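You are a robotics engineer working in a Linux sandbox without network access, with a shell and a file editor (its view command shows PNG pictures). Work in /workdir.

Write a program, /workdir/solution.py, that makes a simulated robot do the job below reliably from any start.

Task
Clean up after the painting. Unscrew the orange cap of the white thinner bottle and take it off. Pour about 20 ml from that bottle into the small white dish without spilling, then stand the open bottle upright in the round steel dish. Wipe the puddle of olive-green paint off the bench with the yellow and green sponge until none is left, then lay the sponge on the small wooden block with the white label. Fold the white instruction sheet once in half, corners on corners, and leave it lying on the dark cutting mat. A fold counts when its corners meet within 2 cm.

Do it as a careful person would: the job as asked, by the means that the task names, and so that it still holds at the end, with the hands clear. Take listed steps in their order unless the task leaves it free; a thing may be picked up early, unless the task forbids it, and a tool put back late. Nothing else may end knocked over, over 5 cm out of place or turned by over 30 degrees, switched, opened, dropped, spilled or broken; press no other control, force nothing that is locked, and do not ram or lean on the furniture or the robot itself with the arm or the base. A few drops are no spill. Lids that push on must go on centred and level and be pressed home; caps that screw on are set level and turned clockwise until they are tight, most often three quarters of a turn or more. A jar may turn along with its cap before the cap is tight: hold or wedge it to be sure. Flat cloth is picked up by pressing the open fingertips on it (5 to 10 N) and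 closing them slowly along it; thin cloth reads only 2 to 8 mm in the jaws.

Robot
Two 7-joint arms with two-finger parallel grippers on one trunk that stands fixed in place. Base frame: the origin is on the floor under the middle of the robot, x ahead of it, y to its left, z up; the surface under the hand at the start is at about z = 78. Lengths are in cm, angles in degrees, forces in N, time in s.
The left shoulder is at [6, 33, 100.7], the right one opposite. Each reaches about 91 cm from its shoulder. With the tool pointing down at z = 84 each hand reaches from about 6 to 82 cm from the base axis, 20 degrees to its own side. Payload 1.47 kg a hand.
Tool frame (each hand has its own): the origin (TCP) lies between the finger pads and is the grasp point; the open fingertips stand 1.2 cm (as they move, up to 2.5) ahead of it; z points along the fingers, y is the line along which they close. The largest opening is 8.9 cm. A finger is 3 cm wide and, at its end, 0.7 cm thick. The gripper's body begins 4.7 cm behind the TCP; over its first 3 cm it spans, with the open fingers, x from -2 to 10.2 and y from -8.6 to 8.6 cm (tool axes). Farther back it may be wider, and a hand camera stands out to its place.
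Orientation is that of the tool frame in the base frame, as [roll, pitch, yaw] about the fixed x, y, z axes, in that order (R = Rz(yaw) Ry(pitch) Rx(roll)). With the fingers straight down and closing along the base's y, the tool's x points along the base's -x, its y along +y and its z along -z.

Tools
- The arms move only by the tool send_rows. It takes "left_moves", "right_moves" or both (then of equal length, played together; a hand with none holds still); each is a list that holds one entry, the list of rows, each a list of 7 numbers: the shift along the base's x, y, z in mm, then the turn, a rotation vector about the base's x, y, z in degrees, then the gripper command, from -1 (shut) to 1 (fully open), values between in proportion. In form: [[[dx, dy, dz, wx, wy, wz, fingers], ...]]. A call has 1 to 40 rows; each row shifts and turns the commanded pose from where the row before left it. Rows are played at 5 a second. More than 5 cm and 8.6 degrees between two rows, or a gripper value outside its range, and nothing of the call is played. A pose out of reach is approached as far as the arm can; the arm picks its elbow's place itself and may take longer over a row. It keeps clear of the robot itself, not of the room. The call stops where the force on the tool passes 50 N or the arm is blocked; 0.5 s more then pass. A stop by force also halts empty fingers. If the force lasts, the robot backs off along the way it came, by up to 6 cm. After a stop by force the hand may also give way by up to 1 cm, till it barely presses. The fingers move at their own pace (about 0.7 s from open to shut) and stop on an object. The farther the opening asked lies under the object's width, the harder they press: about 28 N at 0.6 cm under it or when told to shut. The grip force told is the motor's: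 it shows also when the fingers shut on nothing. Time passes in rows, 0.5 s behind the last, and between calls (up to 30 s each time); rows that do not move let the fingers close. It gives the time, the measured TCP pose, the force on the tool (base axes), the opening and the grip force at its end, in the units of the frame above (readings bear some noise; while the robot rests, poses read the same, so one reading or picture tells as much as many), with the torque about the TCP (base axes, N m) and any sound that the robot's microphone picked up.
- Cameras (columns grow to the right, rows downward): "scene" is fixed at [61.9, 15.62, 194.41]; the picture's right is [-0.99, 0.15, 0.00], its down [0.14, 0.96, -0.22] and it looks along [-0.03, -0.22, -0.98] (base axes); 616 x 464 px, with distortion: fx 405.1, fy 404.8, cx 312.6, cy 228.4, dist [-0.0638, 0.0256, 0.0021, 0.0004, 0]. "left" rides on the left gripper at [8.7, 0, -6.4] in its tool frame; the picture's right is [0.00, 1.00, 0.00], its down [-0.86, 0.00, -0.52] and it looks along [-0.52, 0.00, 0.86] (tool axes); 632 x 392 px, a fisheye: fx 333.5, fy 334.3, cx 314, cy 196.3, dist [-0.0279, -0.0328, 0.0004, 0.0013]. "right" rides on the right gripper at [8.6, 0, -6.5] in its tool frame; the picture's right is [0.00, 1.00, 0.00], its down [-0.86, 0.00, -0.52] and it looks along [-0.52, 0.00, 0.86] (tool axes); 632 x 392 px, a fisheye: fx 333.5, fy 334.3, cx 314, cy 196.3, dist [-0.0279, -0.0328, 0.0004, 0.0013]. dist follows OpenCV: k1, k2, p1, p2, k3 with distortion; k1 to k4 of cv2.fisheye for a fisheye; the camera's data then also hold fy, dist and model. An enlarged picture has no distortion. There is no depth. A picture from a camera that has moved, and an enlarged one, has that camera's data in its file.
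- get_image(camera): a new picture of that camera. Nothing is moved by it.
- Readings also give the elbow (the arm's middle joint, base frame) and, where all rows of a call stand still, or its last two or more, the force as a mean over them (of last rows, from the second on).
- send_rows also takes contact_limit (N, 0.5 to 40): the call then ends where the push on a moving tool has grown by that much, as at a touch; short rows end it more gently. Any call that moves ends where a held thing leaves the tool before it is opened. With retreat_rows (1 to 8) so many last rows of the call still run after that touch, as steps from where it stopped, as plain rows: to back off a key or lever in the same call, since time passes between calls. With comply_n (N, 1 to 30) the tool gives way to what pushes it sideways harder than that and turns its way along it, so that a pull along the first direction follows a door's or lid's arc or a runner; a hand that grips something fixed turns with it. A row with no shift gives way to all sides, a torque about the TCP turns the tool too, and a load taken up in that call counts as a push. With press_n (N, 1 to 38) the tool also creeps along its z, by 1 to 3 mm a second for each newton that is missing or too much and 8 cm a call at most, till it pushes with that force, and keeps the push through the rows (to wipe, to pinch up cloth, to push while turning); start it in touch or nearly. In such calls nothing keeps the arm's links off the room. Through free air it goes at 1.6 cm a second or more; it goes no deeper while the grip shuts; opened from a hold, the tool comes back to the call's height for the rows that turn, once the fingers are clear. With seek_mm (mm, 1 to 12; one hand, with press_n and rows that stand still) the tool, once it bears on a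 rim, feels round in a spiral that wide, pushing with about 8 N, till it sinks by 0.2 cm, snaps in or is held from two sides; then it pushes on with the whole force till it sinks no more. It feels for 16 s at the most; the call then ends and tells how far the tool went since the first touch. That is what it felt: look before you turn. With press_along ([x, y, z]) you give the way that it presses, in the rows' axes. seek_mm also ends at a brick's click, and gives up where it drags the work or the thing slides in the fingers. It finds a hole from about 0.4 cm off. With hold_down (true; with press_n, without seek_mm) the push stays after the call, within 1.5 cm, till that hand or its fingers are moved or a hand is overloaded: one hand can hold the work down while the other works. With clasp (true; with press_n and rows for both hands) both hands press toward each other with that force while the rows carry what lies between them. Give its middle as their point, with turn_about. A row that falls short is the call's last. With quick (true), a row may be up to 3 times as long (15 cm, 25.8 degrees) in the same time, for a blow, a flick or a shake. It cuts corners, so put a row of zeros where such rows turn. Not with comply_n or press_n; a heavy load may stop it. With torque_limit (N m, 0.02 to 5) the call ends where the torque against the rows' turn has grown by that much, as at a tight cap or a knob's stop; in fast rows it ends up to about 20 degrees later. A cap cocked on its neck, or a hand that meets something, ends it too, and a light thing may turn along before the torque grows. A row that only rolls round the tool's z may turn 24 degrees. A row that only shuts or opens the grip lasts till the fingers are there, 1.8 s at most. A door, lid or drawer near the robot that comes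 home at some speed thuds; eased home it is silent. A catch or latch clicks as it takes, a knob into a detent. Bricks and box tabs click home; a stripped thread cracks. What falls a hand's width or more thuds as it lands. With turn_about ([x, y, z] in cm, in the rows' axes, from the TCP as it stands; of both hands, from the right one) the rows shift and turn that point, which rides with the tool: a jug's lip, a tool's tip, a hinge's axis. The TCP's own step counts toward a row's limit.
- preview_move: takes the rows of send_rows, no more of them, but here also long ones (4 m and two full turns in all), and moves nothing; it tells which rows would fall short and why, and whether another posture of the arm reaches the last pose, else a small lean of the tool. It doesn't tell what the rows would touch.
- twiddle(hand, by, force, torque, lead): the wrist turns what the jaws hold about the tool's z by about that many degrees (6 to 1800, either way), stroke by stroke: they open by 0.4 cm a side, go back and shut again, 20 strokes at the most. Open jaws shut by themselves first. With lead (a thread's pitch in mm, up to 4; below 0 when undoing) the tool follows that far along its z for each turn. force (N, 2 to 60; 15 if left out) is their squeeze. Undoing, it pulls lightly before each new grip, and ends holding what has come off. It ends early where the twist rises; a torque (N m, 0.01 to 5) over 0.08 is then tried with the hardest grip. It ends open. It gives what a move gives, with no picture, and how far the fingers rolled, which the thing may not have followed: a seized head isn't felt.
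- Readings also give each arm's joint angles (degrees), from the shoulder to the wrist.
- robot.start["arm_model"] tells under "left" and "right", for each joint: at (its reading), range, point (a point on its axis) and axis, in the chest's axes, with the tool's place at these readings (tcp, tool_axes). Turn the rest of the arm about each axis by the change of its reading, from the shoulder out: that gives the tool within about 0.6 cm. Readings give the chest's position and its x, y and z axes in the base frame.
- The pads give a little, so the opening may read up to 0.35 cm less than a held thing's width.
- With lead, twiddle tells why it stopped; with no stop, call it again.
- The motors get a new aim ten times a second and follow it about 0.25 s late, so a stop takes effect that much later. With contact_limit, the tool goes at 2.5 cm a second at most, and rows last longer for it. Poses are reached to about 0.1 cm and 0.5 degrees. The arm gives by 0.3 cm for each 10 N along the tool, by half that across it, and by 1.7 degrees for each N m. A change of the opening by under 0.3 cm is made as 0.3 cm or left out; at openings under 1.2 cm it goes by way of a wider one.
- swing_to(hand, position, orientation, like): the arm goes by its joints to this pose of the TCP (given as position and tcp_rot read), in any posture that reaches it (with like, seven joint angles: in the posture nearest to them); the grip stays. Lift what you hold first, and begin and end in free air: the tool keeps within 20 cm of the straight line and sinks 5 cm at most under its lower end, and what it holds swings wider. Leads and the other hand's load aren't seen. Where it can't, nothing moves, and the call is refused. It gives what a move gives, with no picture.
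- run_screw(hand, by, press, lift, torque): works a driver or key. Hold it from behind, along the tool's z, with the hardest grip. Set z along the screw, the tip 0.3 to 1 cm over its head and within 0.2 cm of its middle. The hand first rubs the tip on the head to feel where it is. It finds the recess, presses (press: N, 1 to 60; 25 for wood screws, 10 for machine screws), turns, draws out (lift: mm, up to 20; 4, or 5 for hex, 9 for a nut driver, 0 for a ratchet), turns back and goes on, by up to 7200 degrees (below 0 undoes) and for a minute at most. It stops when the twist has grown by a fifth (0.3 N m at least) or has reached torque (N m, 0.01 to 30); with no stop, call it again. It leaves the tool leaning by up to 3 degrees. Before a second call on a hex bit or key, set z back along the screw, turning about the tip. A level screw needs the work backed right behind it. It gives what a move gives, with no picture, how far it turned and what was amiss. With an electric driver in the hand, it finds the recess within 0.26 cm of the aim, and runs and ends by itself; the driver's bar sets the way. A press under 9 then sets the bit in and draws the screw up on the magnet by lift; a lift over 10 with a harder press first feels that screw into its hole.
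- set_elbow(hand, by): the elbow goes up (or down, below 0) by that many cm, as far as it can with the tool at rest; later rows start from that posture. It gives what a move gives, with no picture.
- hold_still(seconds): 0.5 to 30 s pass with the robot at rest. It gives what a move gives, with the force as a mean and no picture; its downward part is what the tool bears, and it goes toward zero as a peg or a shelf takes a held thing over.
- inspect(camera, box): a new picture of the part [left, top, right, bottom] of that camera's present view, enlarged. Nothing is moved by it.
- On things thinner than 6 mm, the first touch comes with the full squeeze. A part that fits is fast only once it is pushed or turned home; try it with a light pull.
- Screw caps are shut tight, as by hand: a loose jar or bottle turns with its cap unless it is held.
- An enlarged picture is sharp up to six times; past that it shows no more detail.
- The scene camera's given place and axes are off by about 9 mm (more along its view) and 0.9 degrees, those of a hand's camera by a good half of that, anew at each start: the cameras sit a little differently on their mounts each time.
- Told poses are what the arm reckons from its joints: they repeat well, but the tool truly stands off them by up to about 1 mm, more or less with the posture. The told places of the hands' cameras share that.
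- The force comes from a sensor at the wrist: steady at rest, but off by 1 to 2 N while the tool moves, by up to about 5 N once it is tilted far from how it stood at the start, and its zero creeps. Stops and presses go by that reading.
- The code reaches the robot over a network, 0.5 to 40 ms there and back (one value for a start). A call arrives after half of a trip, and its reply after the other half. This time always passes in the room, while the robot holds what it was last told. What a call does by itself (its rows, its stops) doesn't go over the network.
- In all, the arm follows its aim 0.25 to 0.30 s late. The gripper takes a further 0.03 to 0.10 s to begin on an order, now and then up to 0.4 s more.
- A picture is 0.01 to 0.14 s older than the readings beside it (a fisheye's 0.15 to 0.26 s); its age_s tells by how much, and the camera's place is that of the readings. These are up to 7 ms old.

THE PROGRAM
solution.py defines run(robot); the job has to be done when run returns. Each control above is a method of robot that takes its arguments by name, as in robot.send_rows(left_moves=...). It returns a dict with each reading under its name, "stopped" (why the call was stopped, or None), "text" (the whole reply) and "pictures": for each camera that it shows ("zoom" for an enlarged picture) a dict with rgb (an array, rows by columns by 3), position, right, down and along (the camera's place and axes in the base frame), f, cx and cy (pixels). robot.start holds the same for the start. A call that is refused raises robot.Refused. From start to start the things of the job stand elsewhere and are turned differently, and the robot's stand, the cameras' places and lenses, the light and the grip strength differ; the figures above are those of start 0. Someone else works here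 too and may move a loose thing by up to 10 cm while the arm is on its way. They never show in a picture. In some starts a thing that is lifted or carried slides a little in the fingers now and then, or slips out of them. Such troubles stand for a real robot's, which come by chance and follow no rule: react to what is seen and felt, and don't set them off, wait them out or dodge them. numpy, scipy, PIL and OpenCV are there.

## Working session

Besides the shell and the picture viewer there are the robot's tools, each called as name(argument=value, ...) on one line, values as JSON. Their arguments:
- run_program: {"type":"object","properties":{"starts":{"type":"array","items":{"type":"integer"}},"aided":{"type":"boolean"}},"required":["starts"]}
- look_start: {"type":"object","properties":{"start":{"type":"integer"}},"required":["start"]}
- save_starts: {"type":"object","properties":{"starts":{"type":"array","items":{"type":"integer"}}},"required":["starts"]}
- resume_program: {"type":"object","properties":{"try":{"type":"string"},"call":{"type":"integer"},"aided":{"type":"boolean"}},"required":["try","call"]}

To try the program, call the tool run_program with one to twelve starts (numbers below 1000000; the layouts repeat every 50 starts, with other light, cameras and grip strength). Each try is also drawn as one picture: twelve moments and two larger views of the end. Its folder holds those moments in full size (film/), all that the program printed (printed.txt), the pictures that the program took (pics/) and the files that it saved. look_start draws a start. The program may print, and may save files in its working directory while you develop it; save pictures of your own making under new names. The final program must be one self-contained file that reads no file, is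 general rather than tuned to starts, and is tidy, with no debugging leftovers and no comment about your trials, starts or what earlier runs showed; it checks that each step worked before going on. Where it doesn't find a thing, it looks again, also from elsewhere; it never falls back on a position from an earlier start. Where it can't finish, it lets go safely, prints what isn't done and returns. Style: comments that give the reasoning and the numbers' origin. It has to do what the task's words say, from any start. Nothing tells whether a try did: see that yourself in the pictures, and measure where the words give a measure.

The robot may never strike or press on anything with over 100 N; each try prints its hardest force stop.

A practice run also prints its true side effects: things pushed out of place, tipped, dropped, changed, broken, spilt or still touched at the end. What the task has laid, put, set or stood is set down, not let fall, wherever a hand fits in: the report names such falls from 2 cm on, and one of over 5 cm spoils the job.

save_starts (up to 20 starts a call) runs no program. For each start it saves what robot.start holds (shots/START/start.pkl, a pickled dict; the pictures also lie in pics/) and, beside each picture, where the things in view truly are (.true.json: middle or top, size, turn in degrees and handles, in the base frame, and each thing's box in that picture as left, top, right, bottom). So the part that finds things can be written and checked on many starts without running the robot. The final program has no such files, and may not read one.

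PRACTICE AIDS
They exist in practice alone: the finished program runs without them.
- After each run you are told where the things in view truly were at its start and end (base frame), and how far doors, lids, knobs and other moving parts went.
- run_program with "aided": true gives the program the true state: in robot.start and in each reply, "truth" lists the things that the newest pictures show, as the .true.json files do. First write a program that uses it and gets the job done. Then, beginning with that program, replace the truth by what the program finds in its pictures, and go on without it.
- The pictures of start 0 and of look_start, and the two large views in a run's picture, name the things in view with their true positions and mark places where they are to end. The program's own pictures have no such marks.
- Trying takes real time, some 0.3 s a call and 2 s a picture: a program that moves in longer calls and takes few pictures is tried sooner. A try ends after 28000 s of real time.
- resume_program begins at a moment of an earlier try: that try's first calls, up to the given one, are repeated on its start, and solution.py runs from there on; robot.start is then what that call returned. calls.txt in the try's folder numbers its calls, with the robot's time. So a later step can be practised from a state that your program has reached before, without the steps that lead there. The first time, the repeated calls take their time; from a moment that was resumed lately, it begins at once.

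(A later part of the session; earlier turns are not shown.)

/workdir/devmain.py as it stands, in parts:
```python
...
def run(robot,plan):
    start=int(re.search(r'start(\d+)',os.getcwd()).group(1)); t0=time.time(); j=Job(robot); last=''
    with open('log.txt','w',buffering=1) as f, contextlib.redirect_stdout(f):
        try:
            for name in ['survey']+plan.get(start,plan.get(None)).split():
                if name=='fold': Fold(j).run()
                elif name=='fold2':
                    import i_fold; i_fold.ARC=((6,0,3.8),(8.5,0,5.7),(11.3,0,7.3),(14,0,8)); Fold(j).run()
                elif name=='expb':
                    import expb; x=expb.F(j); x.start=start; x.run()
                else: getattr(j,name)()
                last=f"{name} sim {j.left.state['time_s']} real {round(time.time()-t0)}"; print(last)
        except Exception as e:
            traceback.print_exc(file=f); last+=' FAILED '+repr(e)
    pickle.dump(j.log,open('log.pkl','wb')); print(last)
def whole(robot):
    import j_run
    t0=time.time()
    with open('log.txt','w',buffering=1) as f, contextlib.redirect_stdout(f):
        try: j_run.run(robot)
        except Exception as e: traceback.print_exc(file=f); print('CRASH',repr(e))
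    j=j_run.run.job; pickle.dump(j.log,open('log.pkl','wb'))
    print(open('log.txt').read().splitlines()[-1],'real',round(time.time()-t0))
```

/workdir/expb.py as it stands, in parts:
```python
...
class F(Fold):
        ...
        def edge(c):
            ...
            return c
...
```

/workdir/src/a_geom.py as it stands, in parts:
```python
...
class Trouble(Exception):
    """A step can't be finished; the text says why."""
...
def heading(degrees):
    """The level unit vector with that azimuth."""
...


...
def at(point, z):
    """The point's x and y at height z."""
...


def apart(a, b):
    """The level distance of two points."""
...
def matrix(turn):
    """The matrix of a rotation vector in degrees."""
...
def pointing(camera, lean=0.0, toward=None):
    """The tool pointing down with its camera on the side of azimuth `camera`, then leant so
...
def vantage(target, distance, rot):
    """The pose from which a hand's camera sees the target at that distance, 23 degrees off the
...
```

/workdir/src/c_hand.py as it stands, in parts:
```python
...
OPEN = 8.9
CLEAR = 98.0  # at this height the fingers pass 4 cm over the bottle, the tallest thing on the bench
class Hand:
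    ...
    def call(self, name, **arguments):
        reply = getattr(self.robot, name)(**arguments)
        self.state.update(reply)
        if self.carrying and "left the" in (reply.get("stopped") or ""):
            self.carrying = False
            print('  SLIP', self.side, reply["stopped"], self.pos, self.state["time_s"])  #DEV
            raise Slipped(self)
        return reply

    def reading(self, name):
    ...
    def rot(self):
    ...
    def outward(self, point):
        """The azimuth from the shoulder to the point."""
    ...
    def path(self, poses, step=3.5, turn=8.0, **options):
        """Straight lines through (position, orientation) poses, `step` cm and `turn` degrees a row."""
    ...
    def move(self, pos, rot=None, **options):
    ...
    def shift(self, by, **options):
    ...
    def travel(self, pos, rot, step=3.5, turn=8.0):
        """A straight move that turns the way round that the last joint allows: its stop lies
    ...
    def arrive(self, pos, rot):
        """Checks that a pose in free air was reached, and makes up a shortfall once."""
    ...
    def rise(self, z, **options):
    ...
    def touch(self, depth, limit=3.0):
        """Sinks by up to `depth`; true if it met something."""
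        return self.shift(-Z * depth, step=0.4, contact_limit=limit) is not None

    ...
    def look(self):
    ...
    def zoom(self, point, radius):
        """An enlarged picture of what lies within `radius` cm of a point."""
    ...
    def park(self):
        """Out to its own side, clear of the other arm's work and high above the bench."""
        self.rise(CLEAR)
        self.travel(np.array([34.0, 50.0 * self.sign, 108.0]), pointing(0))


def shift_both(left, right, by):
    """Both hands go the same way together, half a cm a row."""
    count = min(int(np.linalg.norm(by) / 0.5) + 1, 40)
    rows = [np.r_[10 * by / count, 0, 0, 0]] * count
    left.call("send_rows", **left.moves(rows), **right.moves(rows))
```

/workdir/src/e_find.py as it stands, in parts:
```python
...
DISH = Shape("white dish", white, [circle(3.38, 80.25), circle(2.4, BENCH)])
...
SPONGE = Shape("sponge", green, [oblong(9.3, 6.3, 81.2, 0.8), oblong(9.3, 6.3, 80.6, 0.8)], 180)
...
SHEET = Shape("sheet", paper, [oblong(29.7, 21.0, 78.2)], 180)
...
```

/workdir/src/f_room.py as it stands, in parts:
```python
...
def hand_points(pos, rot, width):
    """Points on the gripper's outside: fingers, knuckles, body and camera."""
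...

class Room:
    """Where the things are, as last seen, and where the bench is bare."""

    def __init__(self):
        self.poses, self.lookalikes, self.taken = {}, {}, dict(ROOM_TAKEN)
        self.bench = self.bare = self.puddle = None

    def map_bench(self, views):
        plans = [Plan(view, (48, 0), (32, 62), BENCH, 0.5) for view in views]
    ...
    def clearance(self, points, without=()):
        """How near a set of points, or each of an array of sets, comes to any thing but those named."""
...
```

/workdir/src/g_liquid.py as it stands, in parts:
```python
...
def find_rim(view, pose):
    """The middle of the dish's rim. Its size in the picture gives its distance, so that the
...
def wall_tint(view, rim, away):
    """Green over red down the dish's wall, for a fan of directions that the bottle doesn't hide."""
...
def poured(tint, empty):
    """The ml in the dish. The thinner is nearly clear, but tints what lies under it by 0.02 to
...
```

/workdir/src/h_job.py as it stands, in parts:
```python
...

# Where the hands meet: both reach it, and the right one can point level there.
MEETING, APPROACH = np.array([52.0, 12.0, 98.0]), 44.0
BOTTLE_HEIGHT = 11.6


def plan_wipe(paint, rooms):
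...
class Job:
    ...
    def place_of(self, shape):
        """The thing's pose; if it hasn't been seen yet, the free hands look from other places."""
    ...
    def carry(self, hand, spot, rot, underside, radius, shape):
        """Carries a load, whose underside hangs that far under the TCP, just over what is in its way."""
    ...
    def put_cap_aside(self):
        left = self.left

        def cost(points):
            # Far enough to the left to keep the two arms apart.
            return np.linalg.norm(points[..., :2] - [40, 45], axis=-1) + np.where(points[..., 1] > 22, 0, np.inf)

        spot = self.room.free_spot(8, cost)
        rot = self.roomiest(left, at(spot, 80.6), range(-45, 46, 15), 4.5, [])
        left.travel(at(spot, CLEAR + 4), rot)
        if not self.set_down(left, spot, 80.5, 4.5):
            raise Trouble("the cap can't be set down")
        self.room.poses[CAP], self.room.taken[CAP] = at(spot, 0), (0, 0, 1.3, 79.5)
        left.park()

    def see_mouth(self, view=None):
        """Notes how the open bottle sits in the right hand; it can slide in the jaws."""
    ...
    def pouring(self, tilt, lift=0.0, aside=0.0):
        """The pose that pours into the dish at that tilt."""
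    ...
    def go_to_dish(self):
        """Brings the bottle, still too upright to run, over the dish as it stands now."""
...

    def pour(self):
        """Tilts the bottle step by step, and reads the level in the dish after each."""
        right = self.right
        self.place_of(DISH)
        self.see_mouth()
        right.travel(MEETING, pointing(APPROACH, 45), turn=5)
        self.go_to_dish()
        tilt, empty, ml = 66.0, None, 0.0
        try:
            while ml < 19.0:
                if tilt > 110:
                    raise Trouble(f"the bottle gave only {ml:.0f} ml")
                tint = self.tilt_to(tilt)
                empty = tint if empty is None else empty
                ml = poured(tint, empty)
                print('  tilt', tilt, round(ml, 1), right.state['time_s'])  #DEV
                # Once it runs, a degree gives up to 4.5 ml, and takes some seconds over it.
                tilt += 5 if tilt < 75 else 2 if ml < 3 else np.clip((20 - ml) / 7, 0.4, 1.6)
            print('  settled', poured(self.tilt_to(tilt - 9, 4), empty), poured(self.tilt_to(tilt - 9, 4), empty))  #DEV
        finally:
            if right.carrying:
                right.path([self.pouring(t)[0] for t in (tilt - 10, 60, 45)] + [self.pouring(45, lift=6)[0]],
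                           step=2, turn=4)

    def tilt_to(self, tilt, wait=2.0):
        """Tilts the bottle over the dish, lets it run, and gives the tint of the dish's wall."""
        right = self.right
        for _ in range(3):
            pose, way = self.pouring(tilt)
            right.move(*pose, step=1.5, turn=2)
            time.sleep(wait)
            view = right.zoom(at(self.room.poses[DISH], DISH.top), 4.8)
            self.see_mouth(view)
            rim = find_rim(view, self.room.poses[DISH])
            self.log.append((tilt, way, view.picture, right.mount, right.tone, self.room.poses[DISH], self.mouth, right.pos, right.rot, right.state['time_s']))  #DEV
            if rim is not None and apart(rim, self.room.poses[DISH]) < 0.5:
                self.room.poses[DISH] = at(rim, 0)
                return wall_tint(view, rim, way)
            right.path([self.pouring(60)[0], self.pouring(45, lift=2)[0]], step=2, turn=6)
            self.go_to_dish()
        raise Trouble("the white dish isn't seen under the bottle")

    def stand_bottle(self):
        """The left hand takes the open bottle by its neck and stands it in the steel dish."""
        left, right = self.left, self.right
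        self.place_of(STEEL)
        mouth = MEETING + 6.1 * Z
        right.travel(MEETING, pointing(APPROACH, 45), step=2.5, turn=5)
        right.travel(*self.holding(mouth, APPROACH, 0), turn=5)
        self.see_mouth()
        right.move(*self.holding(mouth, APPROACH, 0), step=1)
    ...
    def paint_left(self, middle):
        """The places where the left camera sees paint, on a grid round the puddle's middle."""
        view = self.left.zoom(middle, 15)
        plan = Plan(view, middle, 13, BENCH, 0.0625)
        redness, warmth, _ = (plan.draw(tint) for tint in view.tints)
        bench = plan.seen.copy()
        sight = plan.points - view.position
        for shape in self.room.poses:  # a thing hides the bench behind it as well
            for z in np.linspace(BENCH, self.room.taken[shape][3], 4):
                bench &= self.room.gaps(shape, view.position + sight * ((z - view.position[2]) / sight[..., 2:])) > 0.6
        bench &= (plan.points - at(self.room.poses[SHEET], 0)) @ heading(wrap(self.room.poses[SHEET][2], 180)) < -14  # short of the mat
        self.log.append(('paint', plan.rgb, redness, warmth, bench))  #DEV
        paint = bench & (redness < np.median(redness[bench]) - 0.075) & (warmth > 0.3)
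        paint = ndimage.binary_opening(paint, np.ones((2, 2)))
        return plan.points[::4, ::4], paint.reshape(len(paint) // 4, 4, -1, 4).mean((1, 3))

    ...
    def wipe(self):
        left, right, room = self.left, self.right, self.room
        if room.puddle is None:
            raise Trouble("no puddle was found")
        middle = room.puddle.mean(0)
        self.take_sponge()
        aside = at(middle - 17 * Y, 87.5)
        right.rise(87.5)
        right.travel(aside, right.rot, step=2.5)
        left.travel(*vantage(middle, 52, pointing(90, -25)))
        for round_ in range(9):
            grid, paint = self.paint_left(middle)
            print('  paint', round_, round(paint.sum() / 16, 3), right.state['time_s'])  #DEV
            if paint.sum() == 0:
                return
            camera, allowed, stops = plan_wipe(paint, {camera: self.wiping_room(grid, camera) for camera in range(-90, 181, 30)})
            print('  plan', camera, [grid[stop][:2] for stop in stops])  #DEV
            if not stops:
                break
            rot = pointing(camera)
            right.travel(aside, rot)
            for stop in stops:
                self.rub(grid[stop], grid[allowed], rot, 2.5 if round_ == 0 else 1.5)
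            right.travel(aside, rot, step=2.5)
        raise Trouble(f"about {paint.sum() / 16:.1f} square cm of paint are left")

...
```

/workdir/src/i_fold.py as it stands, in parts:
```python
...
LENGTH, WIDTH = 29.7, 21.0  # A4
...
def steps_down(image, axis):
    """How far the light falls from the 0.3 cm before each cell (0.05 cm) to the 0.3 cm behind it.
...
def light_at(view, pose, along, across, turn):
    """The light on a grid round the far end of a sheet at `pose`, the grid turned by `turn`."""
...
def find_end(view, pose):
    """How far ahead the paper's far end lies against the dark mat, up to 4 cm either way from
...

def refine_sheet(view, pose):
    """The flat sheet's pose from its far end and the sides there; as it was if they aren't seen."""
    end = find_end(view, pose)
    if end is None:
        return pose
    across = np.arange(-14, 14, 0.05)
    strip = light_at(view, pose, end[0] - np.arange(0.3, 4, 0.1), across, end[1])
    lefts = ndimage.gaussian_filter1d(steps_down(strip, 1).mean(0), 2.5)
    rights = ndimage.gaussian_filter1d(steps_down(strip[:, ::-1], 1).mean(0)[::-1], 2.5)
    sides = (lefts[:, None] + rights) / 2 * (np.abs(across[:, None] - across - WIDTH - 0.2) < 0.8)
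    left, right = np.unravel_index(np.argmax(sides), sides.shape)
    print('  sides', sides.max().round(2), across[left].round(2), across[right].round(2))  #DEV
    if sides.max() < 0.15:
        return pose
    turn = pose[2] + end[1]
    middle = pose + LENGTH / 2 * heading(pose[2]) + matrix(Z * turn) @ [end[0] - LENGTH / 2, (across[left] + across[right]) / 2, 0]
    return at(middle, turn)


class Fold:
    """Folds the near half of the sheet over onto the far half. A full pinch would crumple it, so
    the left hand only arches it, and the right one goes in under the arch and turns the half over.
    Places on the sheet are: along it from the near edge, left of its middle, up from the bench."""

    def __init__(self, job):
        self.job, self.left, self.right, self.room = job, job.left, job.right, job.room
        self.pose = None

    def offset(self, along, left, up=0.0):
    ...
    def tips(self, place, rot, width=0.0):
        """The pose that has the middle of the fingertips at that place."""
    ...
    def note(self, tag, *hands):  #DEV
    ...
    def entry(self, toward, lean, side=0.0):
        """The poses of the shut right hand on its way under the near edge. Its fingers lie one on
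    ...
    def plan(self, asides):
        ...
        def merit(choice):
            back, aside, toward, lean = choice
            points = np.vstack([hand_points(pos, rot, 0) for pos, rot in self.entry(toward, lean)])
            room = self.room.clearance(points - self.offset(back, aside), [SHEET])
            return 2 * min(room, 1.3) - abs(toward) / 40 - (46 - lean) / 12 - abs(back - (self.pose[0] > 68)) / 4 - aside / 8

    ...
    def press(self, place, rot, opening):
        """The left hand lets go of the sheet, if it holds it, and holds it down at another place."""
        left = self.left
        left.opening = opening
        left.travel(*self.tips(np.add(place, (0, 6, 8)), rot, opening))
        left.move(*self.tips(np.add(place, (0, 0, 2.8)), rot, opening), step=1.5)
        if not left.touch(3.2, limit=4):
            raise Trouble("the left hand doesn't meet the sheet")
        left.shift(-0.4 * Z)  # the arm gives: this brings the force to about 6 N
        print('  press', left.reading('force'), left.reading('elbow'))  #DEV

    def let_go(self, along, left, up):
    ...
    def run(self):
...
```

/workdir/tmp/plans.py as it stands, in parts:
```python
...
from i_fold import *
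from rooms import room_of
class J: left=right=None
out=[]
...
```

```bash
cd /workdir && cp -r src tmp/src_033 && python - <<'E'
import re
def sub(path,old,new,count=1):
    s=open(path).read()
    assert s.count(old)>=1,(path,old)
    assert count!=1 or s.count(old)==1,(path,old,s.count(old))
    open(path,'w').write(s.replace(old,new))
H='src/c_hand.py'; J='src/h_job.py'; F='src/i_fold.py'; R='src/f_room.py'
# trace
sub(H,'''        self.state.update(reply)
''','''        self.state.update(reply)
        self.state.setdefault('trace', []).append((name, self.side, self.state['time_s'], self.pos, self.rot, self.reading('joint angles'), self.reading('elbow'), self.width, self.reading('force'), reply.get('stopped'), sys._getframe(1).f_code.co_name))  #DEV
''')
s=open(H).read(); open(H,'w').write('import sys  #DEV\n'+s)
sub(H,'''        self.rise(CLEAR)
        self.travel(np.array([34.0, 50.0 * self.sign, 108.0]), pointing(0))
''','''        self.rise(CLEAR)
        home = np.array([34.0, 50.0 * self.sign, 108.0])
        if self.reading("joint angles")[5] < 0:
            # The wrist has gone over to its other side, where it has little range: swing it back.
            print('  UNFLIP', self.side, self.reading("joint angles"))  #DEV
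            self.rise(108)
            self.call("swing_to", hand=self.side, position=[40.0, 35.0 * self.sign, 115.0],
                      orientation=[180.0, 0.0, 0.0], like=[0, -10, 0, 110, 0, 90, 0])
        self.travel(home, pointing(0))
''')
# meeting
sub(J,'''# Where the hands meet: both reach it, and the right one can point level there.
MEETING, APPROACH = np.array([52.0, 12.0, 98.0]), 44.0''','''# Where the hands meet, and the way the right one points there: well to the left of its forearm,
# as in pouring. In line with the forearm, the wrist could go over to its other side.
MEETING, APPROACH = np.array([52.0, 12.0, 98.0]), 80.0''')
s=open(J).read()
a=s.index('    def pour(self):'); b=s.index('    def stand_bottle(self):')
s=s[:a]+'''    def pour(self):
        """Pours, tilts back, reads the level once it has settled, and tops up if need be."""
        right = self.right
        self.place_of(DISH)
        self.see_mouth()
        right.travel(MEETING, pointing(APPROACH, 45), turn=5)
        self.go_to_dish()
        tilt = 66.0
        try:
            empty = self.tilt_to(tilt)
            for _ in range(4):
                tilt = self.let_run(tilt, empty)
                ml = poured(self.tilt_to(tilt - 9, wait=3), empty)
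                print('  settled', ml)  #DEV
                if ml > DOSE - 2:
                    break
        finally:
            if right.carrying:
                right.path([self.pouring(t)[0] for t in (tilt - 10, 60, 45)] + [self.pouring(45, lift=6)[0]],
                           step=2, turn=4)
        if abs(ml - DOSE) > 4:
            raise Trouble(f"the dish holds {ml:.0f} ml")

    def let_run(self, tilt, empty):
        """Tilts on, led by the level in the dish, till the dose is nearly in. Returns the last tilt."""
        levels, times = [], []
        while tilt < 110:
            levels.append(max([poured(self.tilt_to(tilt), empty)] + levels))
            times.append(self.right.state["time_s"])
            flow = np.ptp(levels[-3:]) / max(np.ptp(times[-3:]), 1)
            print('  tilt', round(tilt, 1), round(levels[-1], 1), round(flow, 2), times[-1])  #DEV
            if levels[-1] + 3 * flow > DOSE:  # 2 s to stop it, and half of the time to the next picture
                break
            if levels[-1] == 0:
                tilt += 5 if tilt < 75 else 1.5
            else:
                # A degree gives about 3.5 ml, over some 5 s. Each step makes up half of what is missing.
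                tilt += np.clip((DOSE + 1.5 - levels[-1] - 5 * flow) / 7, 0, 1.2)
        return tilt

    def tilt_to(self, tilt, wait=1.0):
        """Tilts the bottle over the dish, lets it run, and gives the tint of the dish's wall."""
        right = self.right
        for _ in range(3):
            pose, way = self.pouring(tilt)
            right.move(*pose, step=1.5, turn=2)
            right.arrive(*pose)
            time.sleep(wait)
            view = right.zoom(at(self.room.poses[DISH], DISH.top), 4.8)
            self.log.append((tilt, way, view.picture, right.mount, right.tone, self.room.poses[DISH], self.mouth, right.pos, right.rot, right.state['time_s']))  #DEV
            self.see_mouth(view)
            rim = find_rim(view, self.room.poses[DISH])
            if rim is not None and apart(rim, self.room.poses[DISH]) < 0.5:
                self.room.poses[DISH] = at(rim, 0)
                return wall_tint(view, rim, way)
            print('  RIM', rim)  #DEV
            right.path([self.pouring(60)[0], self.pouring(45, lift=2)[0]], step=2, turn=6)
            self.go_to_dish()
        raise Trouble("the white dish isn't seen under the bottle")

'''+s[b:]
s=s.replace("BOTTLE_HEIGHT = 11.6\n","BOTTLE_HEIGHT = 11.6\nDOSE = 20.0  # ml\n")
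open(J,'w').write(s)
sub(J,'''        view = self.left.zoom(middle, 15)
''','''        left = self.left
        left.travel(*vantage(middle, 40, pointing(left.outward(middle), 23)))  # from straight above, past the bottle
        view = left.zoom(middle, 15)
        left.park()
''')
sub(J,"self.room.taken[shape][3], 4):","self.room.taken[shape][3], 7):")
sub(J,'''        left, right, room = self.left, self.right, self.room
        if room.puddle is None:''','''        right, room = self.right, self.room
        if room.puddle is None:''')
sub(J,'''        aside = at(middle - 17 * Y, 87.5)
        right.rise(87.5)
        right.travel(aside, right.rot, step=2.5)
        left.travel(*vantage(middle, 52, pointing(90, -25)))
''','''        aside = at(middle - 22 * Y, 87.5)
        self.carry(right, aside, right.rot, 4.0, 6.0, SPONGE)
''')
# arm clearance
sub(R,'''class Room:''','''def arm_points(shoulder, pos, rot):
    """Points along the wrist and the lower forearm, which reach about 7 cm round them. The wrist
    is 24.7 cm behind the TCP, and the forearm joins it 7.6 cm off the tool's axis."""
    wrist = pos - 24.7 * rot[:, 2]
    elbow = (shoulder + wrist) / 2 + 15 * Z
    side = np.cross(rot[:, 2], np.cross(elbow - wrist, rot[:, 2]))
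    joint = wrist + 7.6 * side / np.linalg.norm(side)
    return np.array([wrist + 9 * rot[:, 2], wrist, joint, joint + 0.2 * (elbow - joint), joint + 0.4 * (elbow - joint)])


class Room:''')
sub(F,'''            points = np.vstack([hand_points(pos, rot, 0) for pos, rot in self.entry(toward, lean)])
            room = self.room.clearance(points - self.offset(back, aside), [SHEET])
''','''            poses = [(pos - self.offset(back, aside), rot) for pos, rot in self.entry(toward, lean)]
            room = min(self.room.clearance(np.vstack([hand_points(*pose, 0) for pose in poses]), [SHEET]),
                       self.room.clearance(np.vstack([arm_points(self.right.shoulder, *pose) for pose in poses])) - 7)
''')
sub(F,'''        left.travel(*self.tips(np.add(place, (0, 6, 8)), rot, opening))
''','''        left.travel(*self.tips(np.add(place, (0, 6, 8)), rot, opening))
        left.call("set_elbow", hand="left", by=20)  # or the forearm would come down on the standing bottle
''')
s=open(F).read()
a=s.index('def refine_sheet'); b=s.index('class Fold')
s=s[:a]+'''def printed(view, pose, end):
    """Whether that end shows the printed side, which has a frame line 0.7 cm inside its edge.
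    The line dims the light by 0.15 or more; the blank back varies by under 0.01."""
    band = cv2.blur(light_at(view, pose, end[0] - np.arange(0.4, 1.4, 0.03), np.arange(-8, 8, 0.1), end[1]), (9, 1))
    print('  printed', np.median(np.median(band, 0) - band.min(0)))  #DEV
    return np.median(np.median(band, 0) - band.min(0)) > 0.05


def refine_sheet(view, pose):
    """The sheet's pose from its far end and the sides there, as far as they are seen."""
    end = find_end(view, pose)
    if end is None:
        return pose
    across = np.arange(-14, 14, 0.05)
    strip = light_at(view, pose, end[0] - np.arange(0.3, 4, 0.1), across, end[1])
    lefts = ndimage.gaussian_filter1d(steps_down(strip, 1).mean(0), 2.5)
    rights = ndimage.gaussian_filter1d(steps_down(strip[:, ::-1], 1).mean(0)[::-1], 2.5)
    sides = (lefts[:, None] + rights) / 2 * (np.abs(across[:, None] - across - WIDTH - 0.2) < 0.8)
    left, right = np.unravel_index(np.argmax(sides), sides.shape)
    print('  sides', sides.max().round(2), across[left].round(2), across[right].round(2))  #DEV
    aside = (across[left] + across[right]) / 2 if sides.max() > 0.25 else 0
    turn = pose[2] + end[1]
    return at(pose + LENGTH / 2 * heading(pose[2]) + matrix(Z * turn) @ [end[0] - LENGTH / 2, aside, 0], turn)


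'''+s[b:]
open(F,'w').write(s)
E
grep -n "def lift" -A32 src/i_fold.py; grep -n "def align" -A32 src/i_fold.py
```

```text
203:    def lift(self, way_in):
204-        """With the far half held, the right hand goes on in, spreads its fingers, and turns the
205-        near half over on them."""
206-        left, right = self.left, self.right
207-        self.let_go(4, 2, 8)
208-        left.move(*self.tips((23, 6, 12), self.leaning(-20, 33, 0), OPEN))
209-        self.pose = refine_sheet(left.look(), self.pose)
210-        self.press((26.5, 7.3, 0), self.leaning(-68, 57, 0), 4.5)  # flat and from the side, out of the flap's way
211-        right.path(way_in[:-1], step=0.7)
212-        right.path(way_in[-1:], step=0.7)
213-        view = right.look()
214-        fingers = right.pos + np.array([[[1.5, side, ahead] for side in (-0.4, -0.2, 0, 0.2, 0.4)] for ahead in (1.2, 1.6, 2.0)]) @ right.rot.T
215-        covered = view.sample(view.tints[2], fingers).max()
216-        print('  covered', covered, view.sample(view.tints[2], fingers).mean())  #DEV
217-        self.note('dived', right)  #DEV
218-        if covered < -0.7:  # the black fingers themselves are seen
219-            raise Trouble("the sheet doesn't lie on the right hand")
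220-        fork = self.leaning(0, 40, 0)
221-        right.opening = OPEN
222-        right.move(*self.tips((4.9, 0, 4.8), fork, OPEN))
223-        right.grip(OPEN)
224-        # An arc round the middle of the sheet, a little too tight, so that the paper creeps up the fingers.
225-        right.path([self.tips(place, fork, OPEN) for place in ((6.5, 0, 5.3), (8.7, 0, 6.1), (11.3, 0, 7.3), (13.5, 0, 7.9))], step=1)
226-        self.note('top', right)  #DEV
227-        # Back from the parts behind the sheet; beyond x = 67 the hands would also be at full stretch.
228-        drag = self.offset(-max(self.pose[0] - 67, 1.5), 0)
229-        shift_both(left, right, drag)
230-        self.pose = self.pose + drag
231-        self.room.poses[SHEET] = self.pose.copy()
232-        self.let_go(0, 12, 7)
233-
234-    def align(self):
235-        """Lays the flap's edge on the far edge. White on white can't be measured, so the flap is
234:    def align(self):
235-        """Lays the flap's edge on the far edge. White on white can't be measured, so the flap is
236-        first drawn too far, till its edge shows against the dark mat."""
237-        right = self.right
238-        # At this height the fingers' lower edges are 0.6 cm over the mat. The flap springs against
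239-        # them and goes along; any higher it would slip, any lower the whole sheet would go.
240-        fork, low = self.leaning(0, 40, 0), 1.85
241-        right.path([self.tips(place, fork, OPEN) for place in ((16.5, 0, 7.7), (18.7, 0, 6.3), (20, 0, 4.5), (20.5, 0, low))], step=1)
242-        self.note('down', right)  #DEV
243-        for along in np.arange(24.5, 29.7, 1.25):  # the flap reaches 2 to 7 cm past the fingertips
244-            right.move(*self.tips((along, 0, low), fork, OPEN), step=1)
245-            end = find_end(right.look(), self.pose)
246-            self.note('laid', right)  #DEV
247-            if end is not None and end[0] - abs(np.radians(end[1])) * WIDTH / 2 > 0.6:
248-                break
249-        else:
250-            raise Trouble("the flap doesn't come over")
251-        # A flap that lies askew has swung about the fold. Creasing lets out another 0.3 cm of it.
252-        ahead, turn = end
253-        right.move(*self.tips((along - ahead - 0.3, -0.17 * turn, low), self.leaning(-turn, 40, 0), OPEN), step=0.5)
254-        self.note('final', right)  #DEV
255-        if not right.touch(3):
256-            raise Trouble("the right hand doesn't meet the flap")
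257-
258-    def crease(self):
259-        """The left hand pins the flap, and the right one presses the fold flat, spot by spot: a
260-        stroke along it would drag the paper."""
261-        right = self.right
262-        self.press((27.3, 7.5, 0), self.leaning(-60, 40, 90), 0.0)
263-        right.shift(self.offset(-2, -2, 5), step=1.5)
264-        thumb = self.leaning(0, 25, 90)
265-        right.opening = 0
266-        right.move(*self.tips((17.5, -2, 8), thumb))
```

```bash
cd /workdir && cat > tmp/ed.py <<'E'
def sub(path,old,new):
    s=open(path).read()
    assert s.count(old)==1,(path,old,s.count(old))
    open(path,'w').write(s.replace(old,new))
def between(path,a,b,new):
    s=open(path).read(); i=s.index(a); j=s.index(b,i) if b else len(s)
    open(path,'w').write(s[:i]+new+s[j:])
A='src/a_geom.py';V='src/b_view.py';H='src/c_hand.py'; J='src/h_job.py'; F='src/i_fold.py'; R='src/f_room.py'; G='src/g_liquid.py'; N='src/j_run.py'; E_='src/e_find.py'
E
python - <<'E'
import sys; sys.path.insert(0,'tmp')
from ed import *
sub(F,'''    aside = (across[left] + across[right]) / 2 if sides.max() > 0.25 else 0
    turn = pose[2] + end[1]
    return at(pose + LENGTH / 2 * heading(pose[2]) + matrix(Z * turn) @ [end[0] - LENGTH / 2, aside, 0], turn)
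''','''    return ending_at(pose, end, (across[left] + across[right]) / 2 if sides.max() > 0.25 else 0)
''')
sub(F,'''def printed(view''','''def ending_at(pose, end, aside=0.0):
    """The pose of a sheet whose far end was found like that."""
    turn = pose[2] + end[1]
    return at(pose + LENGTH / 2 * heading(pose[2]) + matrix(Z * turn) @ [end[0] - LENGTH / 2, aside, 0], turn)


def printed(view''')
sub(F,'''        self.pose = self.pose + drag
        self.room.poses[SHEET] = self.pose.copy()
        self.let_go(0, 12, 7)
''','''        self.let_go(0, 12, 7)
        self.pose = self.room.poses[SHEET] = refine_sheet(left.look(), self.pose + drag)
''')
between(F,'''        for along in np.arange(24.5, 29.7, 1.25):''','''        self.note('final', right)''','''        along = 22.0  # the flap reaches 2 to 7 cm past the fingertips
        for _ in range(9):
            right.move(*self.tips((along, 0, low), fork, OPEN), step=1)
            view = right.look()
            end = find_end(view, self.pose)
            self.note('laid', right)  #DEV
            if end is None:
                raise Trouble("the sheet's far end is out of sight")
            ahead, turn = end
            if printed(view, self.pose, end):
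                # Still the lower half's end. If that has gone ahead, the whole sheet slides: ease off.
                self.pose = self.room.poses[SHEET] = ending_at(self.pose, end)
                along, low = along - ahead, low + 0.2 * (ahead > 0.7)
            elif ahead - abs(np.radians(turn)) * WIDTH / 2 > 0.5:
                break
            along += 1.25
        else:
            raise Trouble("the flap doesn't come over")
        # A flap that lies askew has swung about the fold. Creasing lets out another 0.5 cm of it.
        right.move(*self.tips((along - ahead - 0.5, -0.17 * turn, low), matrix(-Z * turn) @ fork, OPEN), step=0.5)
''')
sub(H,'''        return self.shift(-Z * depth, step=0.4, contact_limit=limit) is not None''','''        return "force" in (self.shift(-Z * depth, step=0.4, contact_limit=limit) or "")''')
sub('devmain.py',"j=j_run.run.job; pickle.dump(j.log,open('log.pkl','wb'))","j=j_run.run.job; pickle.dump(j.log,open('log.pkl','wb')); pickle.dump(j.left.state['trace'],open('trace.pkl','wb'))")
sub('devmain.py',"pickle.dump(j.log,open('log.pkl','wb')); print(last)","pickle.dump(j.log,open('log.pkl','wb')); pickle.dump(j.left.state['trace'],open('trace.pkl','wb')); print(last)")
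E
sed -i 's/^from rooms import room_of/from rooms import room_of/; s/class J: left=right=None/class Hd: shoulder=np.array([6,-33,100.7])\nclass J: left=right=Hd/' tmp/plans.py && python tmp/plans.py; python build.py tmp/sol_check.py && python -c "import sys; sys.path.insert(0,'tmp'); import sol_check"; cat solution.py
```

```text
0 [70.65  2.5 ] (1, 2.5, 0, 46) 7.8
2 [70.65  2.5 ] (1, 2.5, 0, 46) 7.6
4 [65.65 -2.5 ] (0, 2.5, -30, 46) 1.5
5 [65.65  7.5 ] (0, 2.5, 0, 42) 1.5
8 [65.67  7.5 ] (-1, 2.5, -30, 46) 1.3
10 [65.65 -2.5 ] (-1, 2.5, 0, 46) 1.9
11 [70.65  2.5 ] (1, 2.5, 0, 46) 7.8
12 [70.65 -2.5 ] (1, 2.5, 0, 46) 4.6
23 [65.65  2.5 ] (-1, 2.5, -40, 46) 1.4
26 [60.65 -2.5 ] (0, 2.5, -20, 46) 1.3
28 [60.65  2.5 ] (0, 2.5, -10, 46) 1.3
30 [65.65 -2.5 ] (0, 2.5, -20, 46) 1.2
32 [70.65 -2.5 ] (1, 2.5, 0, 46) 9.5
33 [70.65 -2.5 ] (1, 2.5, -20, 46) 1.7
38 [65.65 -2.5 ] (-1, 2.5, -40, 46) 1.3
39 [60.65  2.5 ] (-1, 2.5, 0, 46) 1.5
import sys; sys.path.insert(0,'/workdir')
import devmain
def run(robot): devmain.whole(robot)
```

run_program(starts=[36,12,23,8])

```text
start 36: the program ran to its end; ended at 656 s after 306 calls; force stops 0; side effects: none; picture: runs/034_start36/film.png
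truly, at the start (base frame, cm): thinner bottle middle [46.7, 3.1, 83.8], turned 52.0 degrees; white mixing dish middle [26.5, -25.4, 79.1], turned 135.0 degrees; dish top [39.3, 23.8, 79.4], turned 3.0 degrees; sponge middle [38.3, 41.2, 79.6]; wooden display base middle [41.5, -18.3, 78.9], turned 120.0 degrees; instruction sheet middle [65.7, 7.5, 78.3], its own corners [[50.2, 16.8, 78.0], [51.7, -3.9, 78.0], [81.1, -1.8, 78.3], [79.7, 18.9, 78.4]], 100% lying open; cutting mat top [75.3, 8.8, 78.3], turned -90.0 degrees; thinner cap middle [46.7, 3.1, 89.2], turned 52.0 degrees; steel parts dish middle [39.3, 23.8, 80.1], turned 3.0 degrees; timer dial middle [57.5, -28.5, 82.8], turned to 0.0 degrees (shut 0.0, open 355.0); narrow sprue middle [69.8, 30.7, 78.7], turned -90.0 degrees; left mouse button middle [65.3, -15.0, 81.0], turned to -0.0 degrees (shut 0.0, open 2.0); black computer mouse middle [63.0, -16.9, 80.1], turned -87.0 degrees; right mouse button middle [65.6, -18.5, 81.0], turned to -0.0 degrees (shut 0.0, open 2.0); kitchen timer middle [57.5, -28.5, 79.7], turned -90.0 degrees
truly, at the end (base frame, cm): thinner bottle middle [39.1, 23.6, 85.2], turned -73.0 degrees; white mixing dish middle [26.5, -25.4, 79.1], turned 135.0 degrees; dish top [39.3, 23.8, 79.4], turned 3.0 degrees; sponge middle [41.5, -18.6, 81.3]; wooden display base middle [41.5, -18.3, 78.9], turned 120.0 degrees; instruction sheet middle [72.1, 5.4, 78.6], its own corners [[78.4, 16.4, 78.6], [80.1, -4.4, 78.4], [80.1, -4.4, 78.3], [78.4, 16.4, 78.4]], 52% lying open; cutting mat top [75.3, 8.8, 78.3], turned -90.0 degrees; thinner cap middle [47.1, 53.7, 78.7], turned -26.0 degrees; tweezer leg middle [53.7, -60.9, 78.4], turned to -0.0 degrees (shut 0.0, open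 6.0); steel tweezers middle [54.3, -61.7, 78.4], turned -90.0 degrees; steel parts dish middle [39.3, 23.8, 80.1], turned 3.0 degrees; pencil middle [60.0, -52.5, 78.4], turned -2.0 degrees; wooden stirrer middle [55.7, 65.5, 78.1], turned -88.0 degrees; timer dial middle [57.5, -28.5, 82.8], turned to 0.0 degrees (shut 0.0, open 355.0); lamp head middle [74.0, 51.8, 117.3], turned to 0.0 degrees (shut -25.0, open 45.0); yellow paint brush middle [59.2, 64.0, 78.2], turned -96.0 degrees
truly, parts that move: timer dial turns from 0 (shut) to 355 (open) degrees: 0 at the start, 0 to 0 on the way, 0 at the end; left mouse button turns from 0 (shut) to 2 (open) degrees: -0 at the start, -0 to -0 on the way, -0 at the end; right mouse button turns from 0 (shut) to 2 (open) degrees: -0 at the start, -0 to -0 on the way, -0 at the end; lamp head turns from -25 (shut) to 45 (open) degrees: 0 at the start, 0 to 0 on the way, 0 at the end; scroll wheel turns from 0 (shut) to 360 (open) degrees: 0 at the start, 0 to 0 on the way, 0 at the end; tweezer leg turns from 0 (shut) to 6 (open) degrees: -0 at the start, -0 to -0 on the way, -0 at the end; nipper handle turns from 0 (shut) to 18 (open) degrees: -0 at the start, -0 to -0 on the way, -0 at the end
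Not done: pouring 20 ml into the white dish (the dish holds 26 ml) real 2765

start 12: the program ran to its end; ended at 600 s after 274 calls; force stops 0; side effects: none; picture: runs/034_start12/film.png
truly, at the start (base frame, cm): thinner bottle middle [46.4, -40.6, 83.8], turned 5.0 degrees; white mixing dish middle [33.2, 1.7, 79.1], turned 176.0 degrees; dish top [53.2, 31.1, 79.4], turned 102.0 degrees; sponge middle [37.4, 23.2, 79.6]; wooden display base middle [35.9, -17.9, 78.9], turned -64.0 degrees; instruction sheet middle [70.7, -2.5, 78.3], its own corners [[55.2, 6.8, 78.0], [56.7, -13.9, 78.0], [86.1, -11.8, 78.3], [84.6, 8.9, 78.4]], 100% lying open; cutting mat top [80.3, -1.2, 78.3], turned -90.0 degrees; thinner cap middle [46.4, -40.6, 89.2], turned 5.0 degrees; timer dial middle [62.5, -38.5, 82.8], turned to 0.0 degrees (shut 0.0, open 355.0); kitchen timer middle [62.5, -38.5, 79.7], turned -90.0 degrees; black computer mouse middle [68.0, -26.9, 80.1], turned -87.0 degrees; left mouse button middle [70.3, -25.0, 81.0], turned to -0.0 degrees (shut 0.0, open 2.0); right mouse button middle [70.6, -28.5, 81.0], turned to -0.0 degrees (shut 0.0, open 2.0); steel parts dish middle [53.2, 31.1, 80.1], turned 102.0 degrees
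truly, at the end (base frame, cm): thinner bottle middle [52.8, 31.2, 85.2], turned -58.0 degrees; white mixing dish middle [33.2, 1.7, 79.1], turned 176.0 degrees; dish top [53.2, 31.1, 79.4], turned 102.0 degrees; sponge middle [35.9, -17.9, 81.3]; wooden display base middle [35.9, -17.9, 78.9], turned -64.0 degrees; instruction sheet middle [74.7, -4.5, 78.6], its own corners [[80.9, 6.4, 78.4], [82.6, -14.3, 78.4], [82.7, -14.4, 78.3], [81.2, 6.3, 78.3]], 52% lying open; cutting mat top [80.3, -1.2, 78.3], turned -90.0 degrees; thinner cap middle [40.1, 45.2, 78.7], turned -44.0 degrees; steel parts dish middle [53.2, 31.1, 80.1], turned 102.0 degrees; timer dial middle [62.5, -38.5, 82.8], turned to 0.0 degrees (shut 0.0, open 355.0); wooden stirrer middle [60.7, 55.5, 78.1], turned -88.0 degrees; kitchen timer middle [62.5, -38.5, 79.7], turned -90.0 degrees; yellow paint brush middle [64.2, 54.0, 78.2], turned -96.0 degrees; tweezer leg middle [58.7, -70.9, 78.4], turned to -0.0 degrees (shut 0.0, open 6.0); steel tweezers middle [59.3, -71.7, 78.4], turned -90.0 degrees; pencil middle [65.0, -62.5, 78.4], turned -2.0 degrees
truly, parts that move: timer dial turns from 0 (shut) to 355 (open) degrees: 0 at the start, 0 to 0 on the way, 0 at the end; left mouse button turns from 0 (shut) to 2 (open) degrees: -0 at the start, -0 to -0 on the way, -0 at the end; right mouse button turns from 0 (shut) to 2 (open) degrees: -0 at the start, -0 to -0 on the way, -0 at the end; lamp head turns from -25 (shut) to 45 (open) degrees: 0 at the start, 0 to 0 on the way, 0 at the end; scroll wheel turns from 0 (shut) to 360 (open) degrees: 0 at the start, 0 to 0 on the way, 0 at the end; tweezer leg turns from 0 (shut) to 6 (open) degrees: -0 at the start, -0 to -0 on the way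, -0 at the end; nipper handle turns from 0 (shut) to 18 (open) degrees: -0 at the start, -0 to -0 on the way, -0 at the end
The job is done. real 2464

start 23: the program ran to its end; ended at 535 s after 269 calls; force stops 0; side effects: none; picture: runs/034_start23/film.png
truly, at the start (base frame, cm): thinner bottle middle [47.0, -38.7, 83.8], turned 4.0 degrees; white mixing dish middle [42.1, -4.1, 79.1], turned 78.0 degrees; dish top [48.2, 22.0, 79.4], turned 114.0 degrees; sponge middle [27.4, 36.1, 79.6]; wooden display base middle [29.0, -30.9, 78.9], turned 9.0 degrees; instruction sheet middle [65.7, 2.5, 78.3], its own corners [[50.2, 11.8, 78.0], [51.7, -8.9, 78.0], [81.1, -6.8, 78.3], [79.6, 13.9, 78.4]], 100% lying open; cutting mat top [75.3, 3.8, 78.3], turned -90.0 degrees; thinner cap middle [47.0, -38.7, 89.2], turned 4.0 degrees; timer dial middle [57.5, -33.5, 82.8], turned to 0.0 degrees (shut 0.0, open 355.0); kitchen timer middle [57.5, -33.5, 79.7], turned -90.0 degrees; black computer mouse middle [63.0, -21.9, 80.1], turned -87.0 degrees; right mouse button middle [65.6, -23.5, 81.0], turned to -0.0 degrees (shut 0.0, open 2.0); left mouse button middle [65.3, -20.0, 81.0], turned to -0.0 degrees (shut 0.0, open 2.0); nipper handle middle [75.9, -21.9, 78.7], turned to -0.0 degrees (shut 0.0, open 18.0); steel parts dish middle [48.2, 22.0, 80.1], turned 114.0 degrees; blue sprue nippers middle [75.9, -18.1, 78.7], turned -90.0 degrees
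truly, at the end (base frame, cm): thinner bottle middle [47.9, 22.0, 85.2], turned -76.0 degrees; white mixing dish middle [42.1, -4.1, 79.1], turned 78.0 degrees; sponge middle [29.0, -30.8, 81.3]; wooden display base middle [29.0, -30.9, 78.9], turned 9.0 degrees; instruction sheet middle [72.9, 0.3, 78.5], its own corners [[79.2, 11.2, 78.4], [80.9, -9.5, 78.4], [80.9, -9.5, 78.3], [79.3, 11.2, 78.3]], 51% lying open; cutting mat top [75.3, 3.8, 78.3], turned -90.0 degrees; thinner cap middle [40.2, 45.0, 78.7], turned -45.0 degrees; timer dial middle [57.5, -33.5, 82.8], turned to 0.0 degrees (shut 0.0, open 355.0); wooden stirrer middle [55.7, 60.5, 78.1], turned -88.0 degrees; tweezer leg middle [53.7, -65.9, 78.4], turned to -0.0 degrees (shut 0.0, open 6.0); steel tweezers middle [54.3, -66.7, 78.4], turned -90.0 degrees; pencil middle [60.0, -57.5, 78.4], turned -2.0 degrees; kitchen timer middle [57.5, -33.5, 79.7], turned -90.0 degrees; yellow paint brush middle [59.2, 59.0, 78.2], turned -96.0 degrees; steel parts dish middle [48.2, 22.0, 80.1], turned 114.0 degrees; blue paint brush middle [63.1, 61.5, 78.3], turned -85.0 degrees
truly, parts that move: timer dial turns from 0 (shut) to 355 (open) degrees: 0 at the start, 0 to 0 on the way, 0 at the end; right mouse button turns from 0 (shut) to 2 (open) degrees: -0 at the start, -0 to -0 on the way, -0 at the end; left mouse button turns from 0 (shut) to 2 (open) degrees: -0 at the start, -0 to -0 on the way, -0 at the end; nipper handle turns from 0 (shut) to 18 (open) degrees: -0 at the start, -0 to -0 on the way, -0 at the end; scroll wheel turns from 0 (shut) to 360 (open) degrees: 0 at the start, 0 to 0 on the way, 0 at the end; tweezer leg turns from 0 (shut) to 6 (open) degrees: -0 at the start, -0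 to -0 on the way, -0 at the end
The job is done. real 2109

start 8: the program ran to its end; ended at 440 s after 221 calls; force stops 0; side effects: none; picture: runs/034_start8/film.png
truly, at the start (base frame, cm): thinner bottle middle [42.2, -21.5, 83.8], turned 107.0 degrees; white mixing dish middle [26.6, -2.2, 79.1], turned -116.0 degrees; dish top [43.6, 46.4, 79.4], turned 150.0 degrees; sponge middle [27.2, 19.8, 79.6]; wooden display base middle [40.6, -3.0, 78.9], turned -106.0 degrees; instruction sheet middle [65.7, 7.5, 78.3], its own corners [[50.2, 16.8, 78.0], [51.7, -3.9, 78.0], [81.1, -1.8, 78.3], [79.7, 18.9, 78.4]], 100% lying open; cutting mat top [75.3, 8.8, 78.3], turned -90.0 degrees; thinner cap middle [42.2, -21.5, 89.2], turned 107.0 degrees; curved black tubing middle [65.0, 23.8, 78.4]; timer dial middle [57.5, -28.5, 82.8], turned to 0.0 degrees (shut 0.0, open 355.0); black computer mouse middle [63.0, -16.9, 80.1], turned -87.0 degrees; left mouse button middle [65.3, -15.0, 81.0], turned to -0.0 degrees (shut 0.0, open 2.0); kitchen timer middle [57.5, -28.5, 79.7], turned -90.0 degrees; right mouse button middle [65.6, -18.5, 81.0], turned to -0.0 degrees (shut 0.0, open 2.0); steel parts dish middle [43.6, 46.4, 80.1], turned 150.0 degrees; narrow sprue middle [69.8, 30.7, 78.7], turned -90.0 degrees
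truly, at the end (base frame, cm): thinner bottle middle [43.5, 46.4, 85.2], turned 17.0 degrees; white mixing dish middle [26.6, -2.2, 79.1], turned -116.0 degrees; dish top [43.6, 46.4, 79.4], turned 150.0 degrees; sponge middle [40.8, -3.0, 81.3]; wooden display base middle [40.6, -3.0, 78.9], turned -106.0 degrees; instruction sheet middle [71.7, 5.4, 78.5], its own corners [[78.2, 16.1, 78.4], [79.4, -4.6, 78.4], [79.6, -4.5, 78.3], [78.3, 16.2, 78.3]], 52% lying open; cutting mat top [75.3, 8.8, 78.3], turned -90.0 degrees; steel parts dish middle [43.6, 46.4, 80.1], turned 150.0 degrees; thinner cap middle [32.9, 38.0, 78.7], turned 12.0 degrees; tweezer leg middle [53.7, -60.9, 78.4], turned to -0.0 degrees (shut 0.0, open 6.0); steel tweezers middle [54.3, -61.7, 78.4], turned -90.0 degrees; pencil middle [60.0, -52.5, 78.4], turned -2.0 degrees; wooden stirrer middle [55.7, 65.5, 78.1], turned -88.0 degrees; timer dial middle [57.5, -28.5, 82.8], turned to 0.0 degrees (shut 0.0, open 355.0); lamp head middle [74.0, 51.8, 117.3], turned to 0.0 degrees (shut -25.0, open 45.0); yellow paint brush middle [59.2, 64.0, 78.2], turned -96.0 degrees
truly, parts that move: timer dial turns from 0 (shut) to 355 (open) degrees: 0 at the start, 0 to 0 on the way, 0 at the end; left mouse button turns from 0 (shut) to 2 (open) degrees: -0 at the start, -0 to -0 on the way, -0 at the end; right mouse button turns from 0 (shut) to 2 (open) degrees: -0 at the start, -0 to -0 on the way, -0 at the end; lamp head turns from -25 (shut) to 45 (open) degrees: 0 at the start, 0 to 0 on the way, 0 at the end; scroll wheel turns from 0 (shut) to 360 (open) degrees: 0 at the start, 0 to 0 on the way, 0 at the end; tweezer leg turns from 0 (shut) to 6 (open) degrees: -0 at the start, -0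 to -0 on the way, -0 at the end; nipper handle turns from 0 (shut) to 18 (open) degrees: -0 at the start, -0 to -0 on the way, -0 at the end
The job is done. real 1678
```

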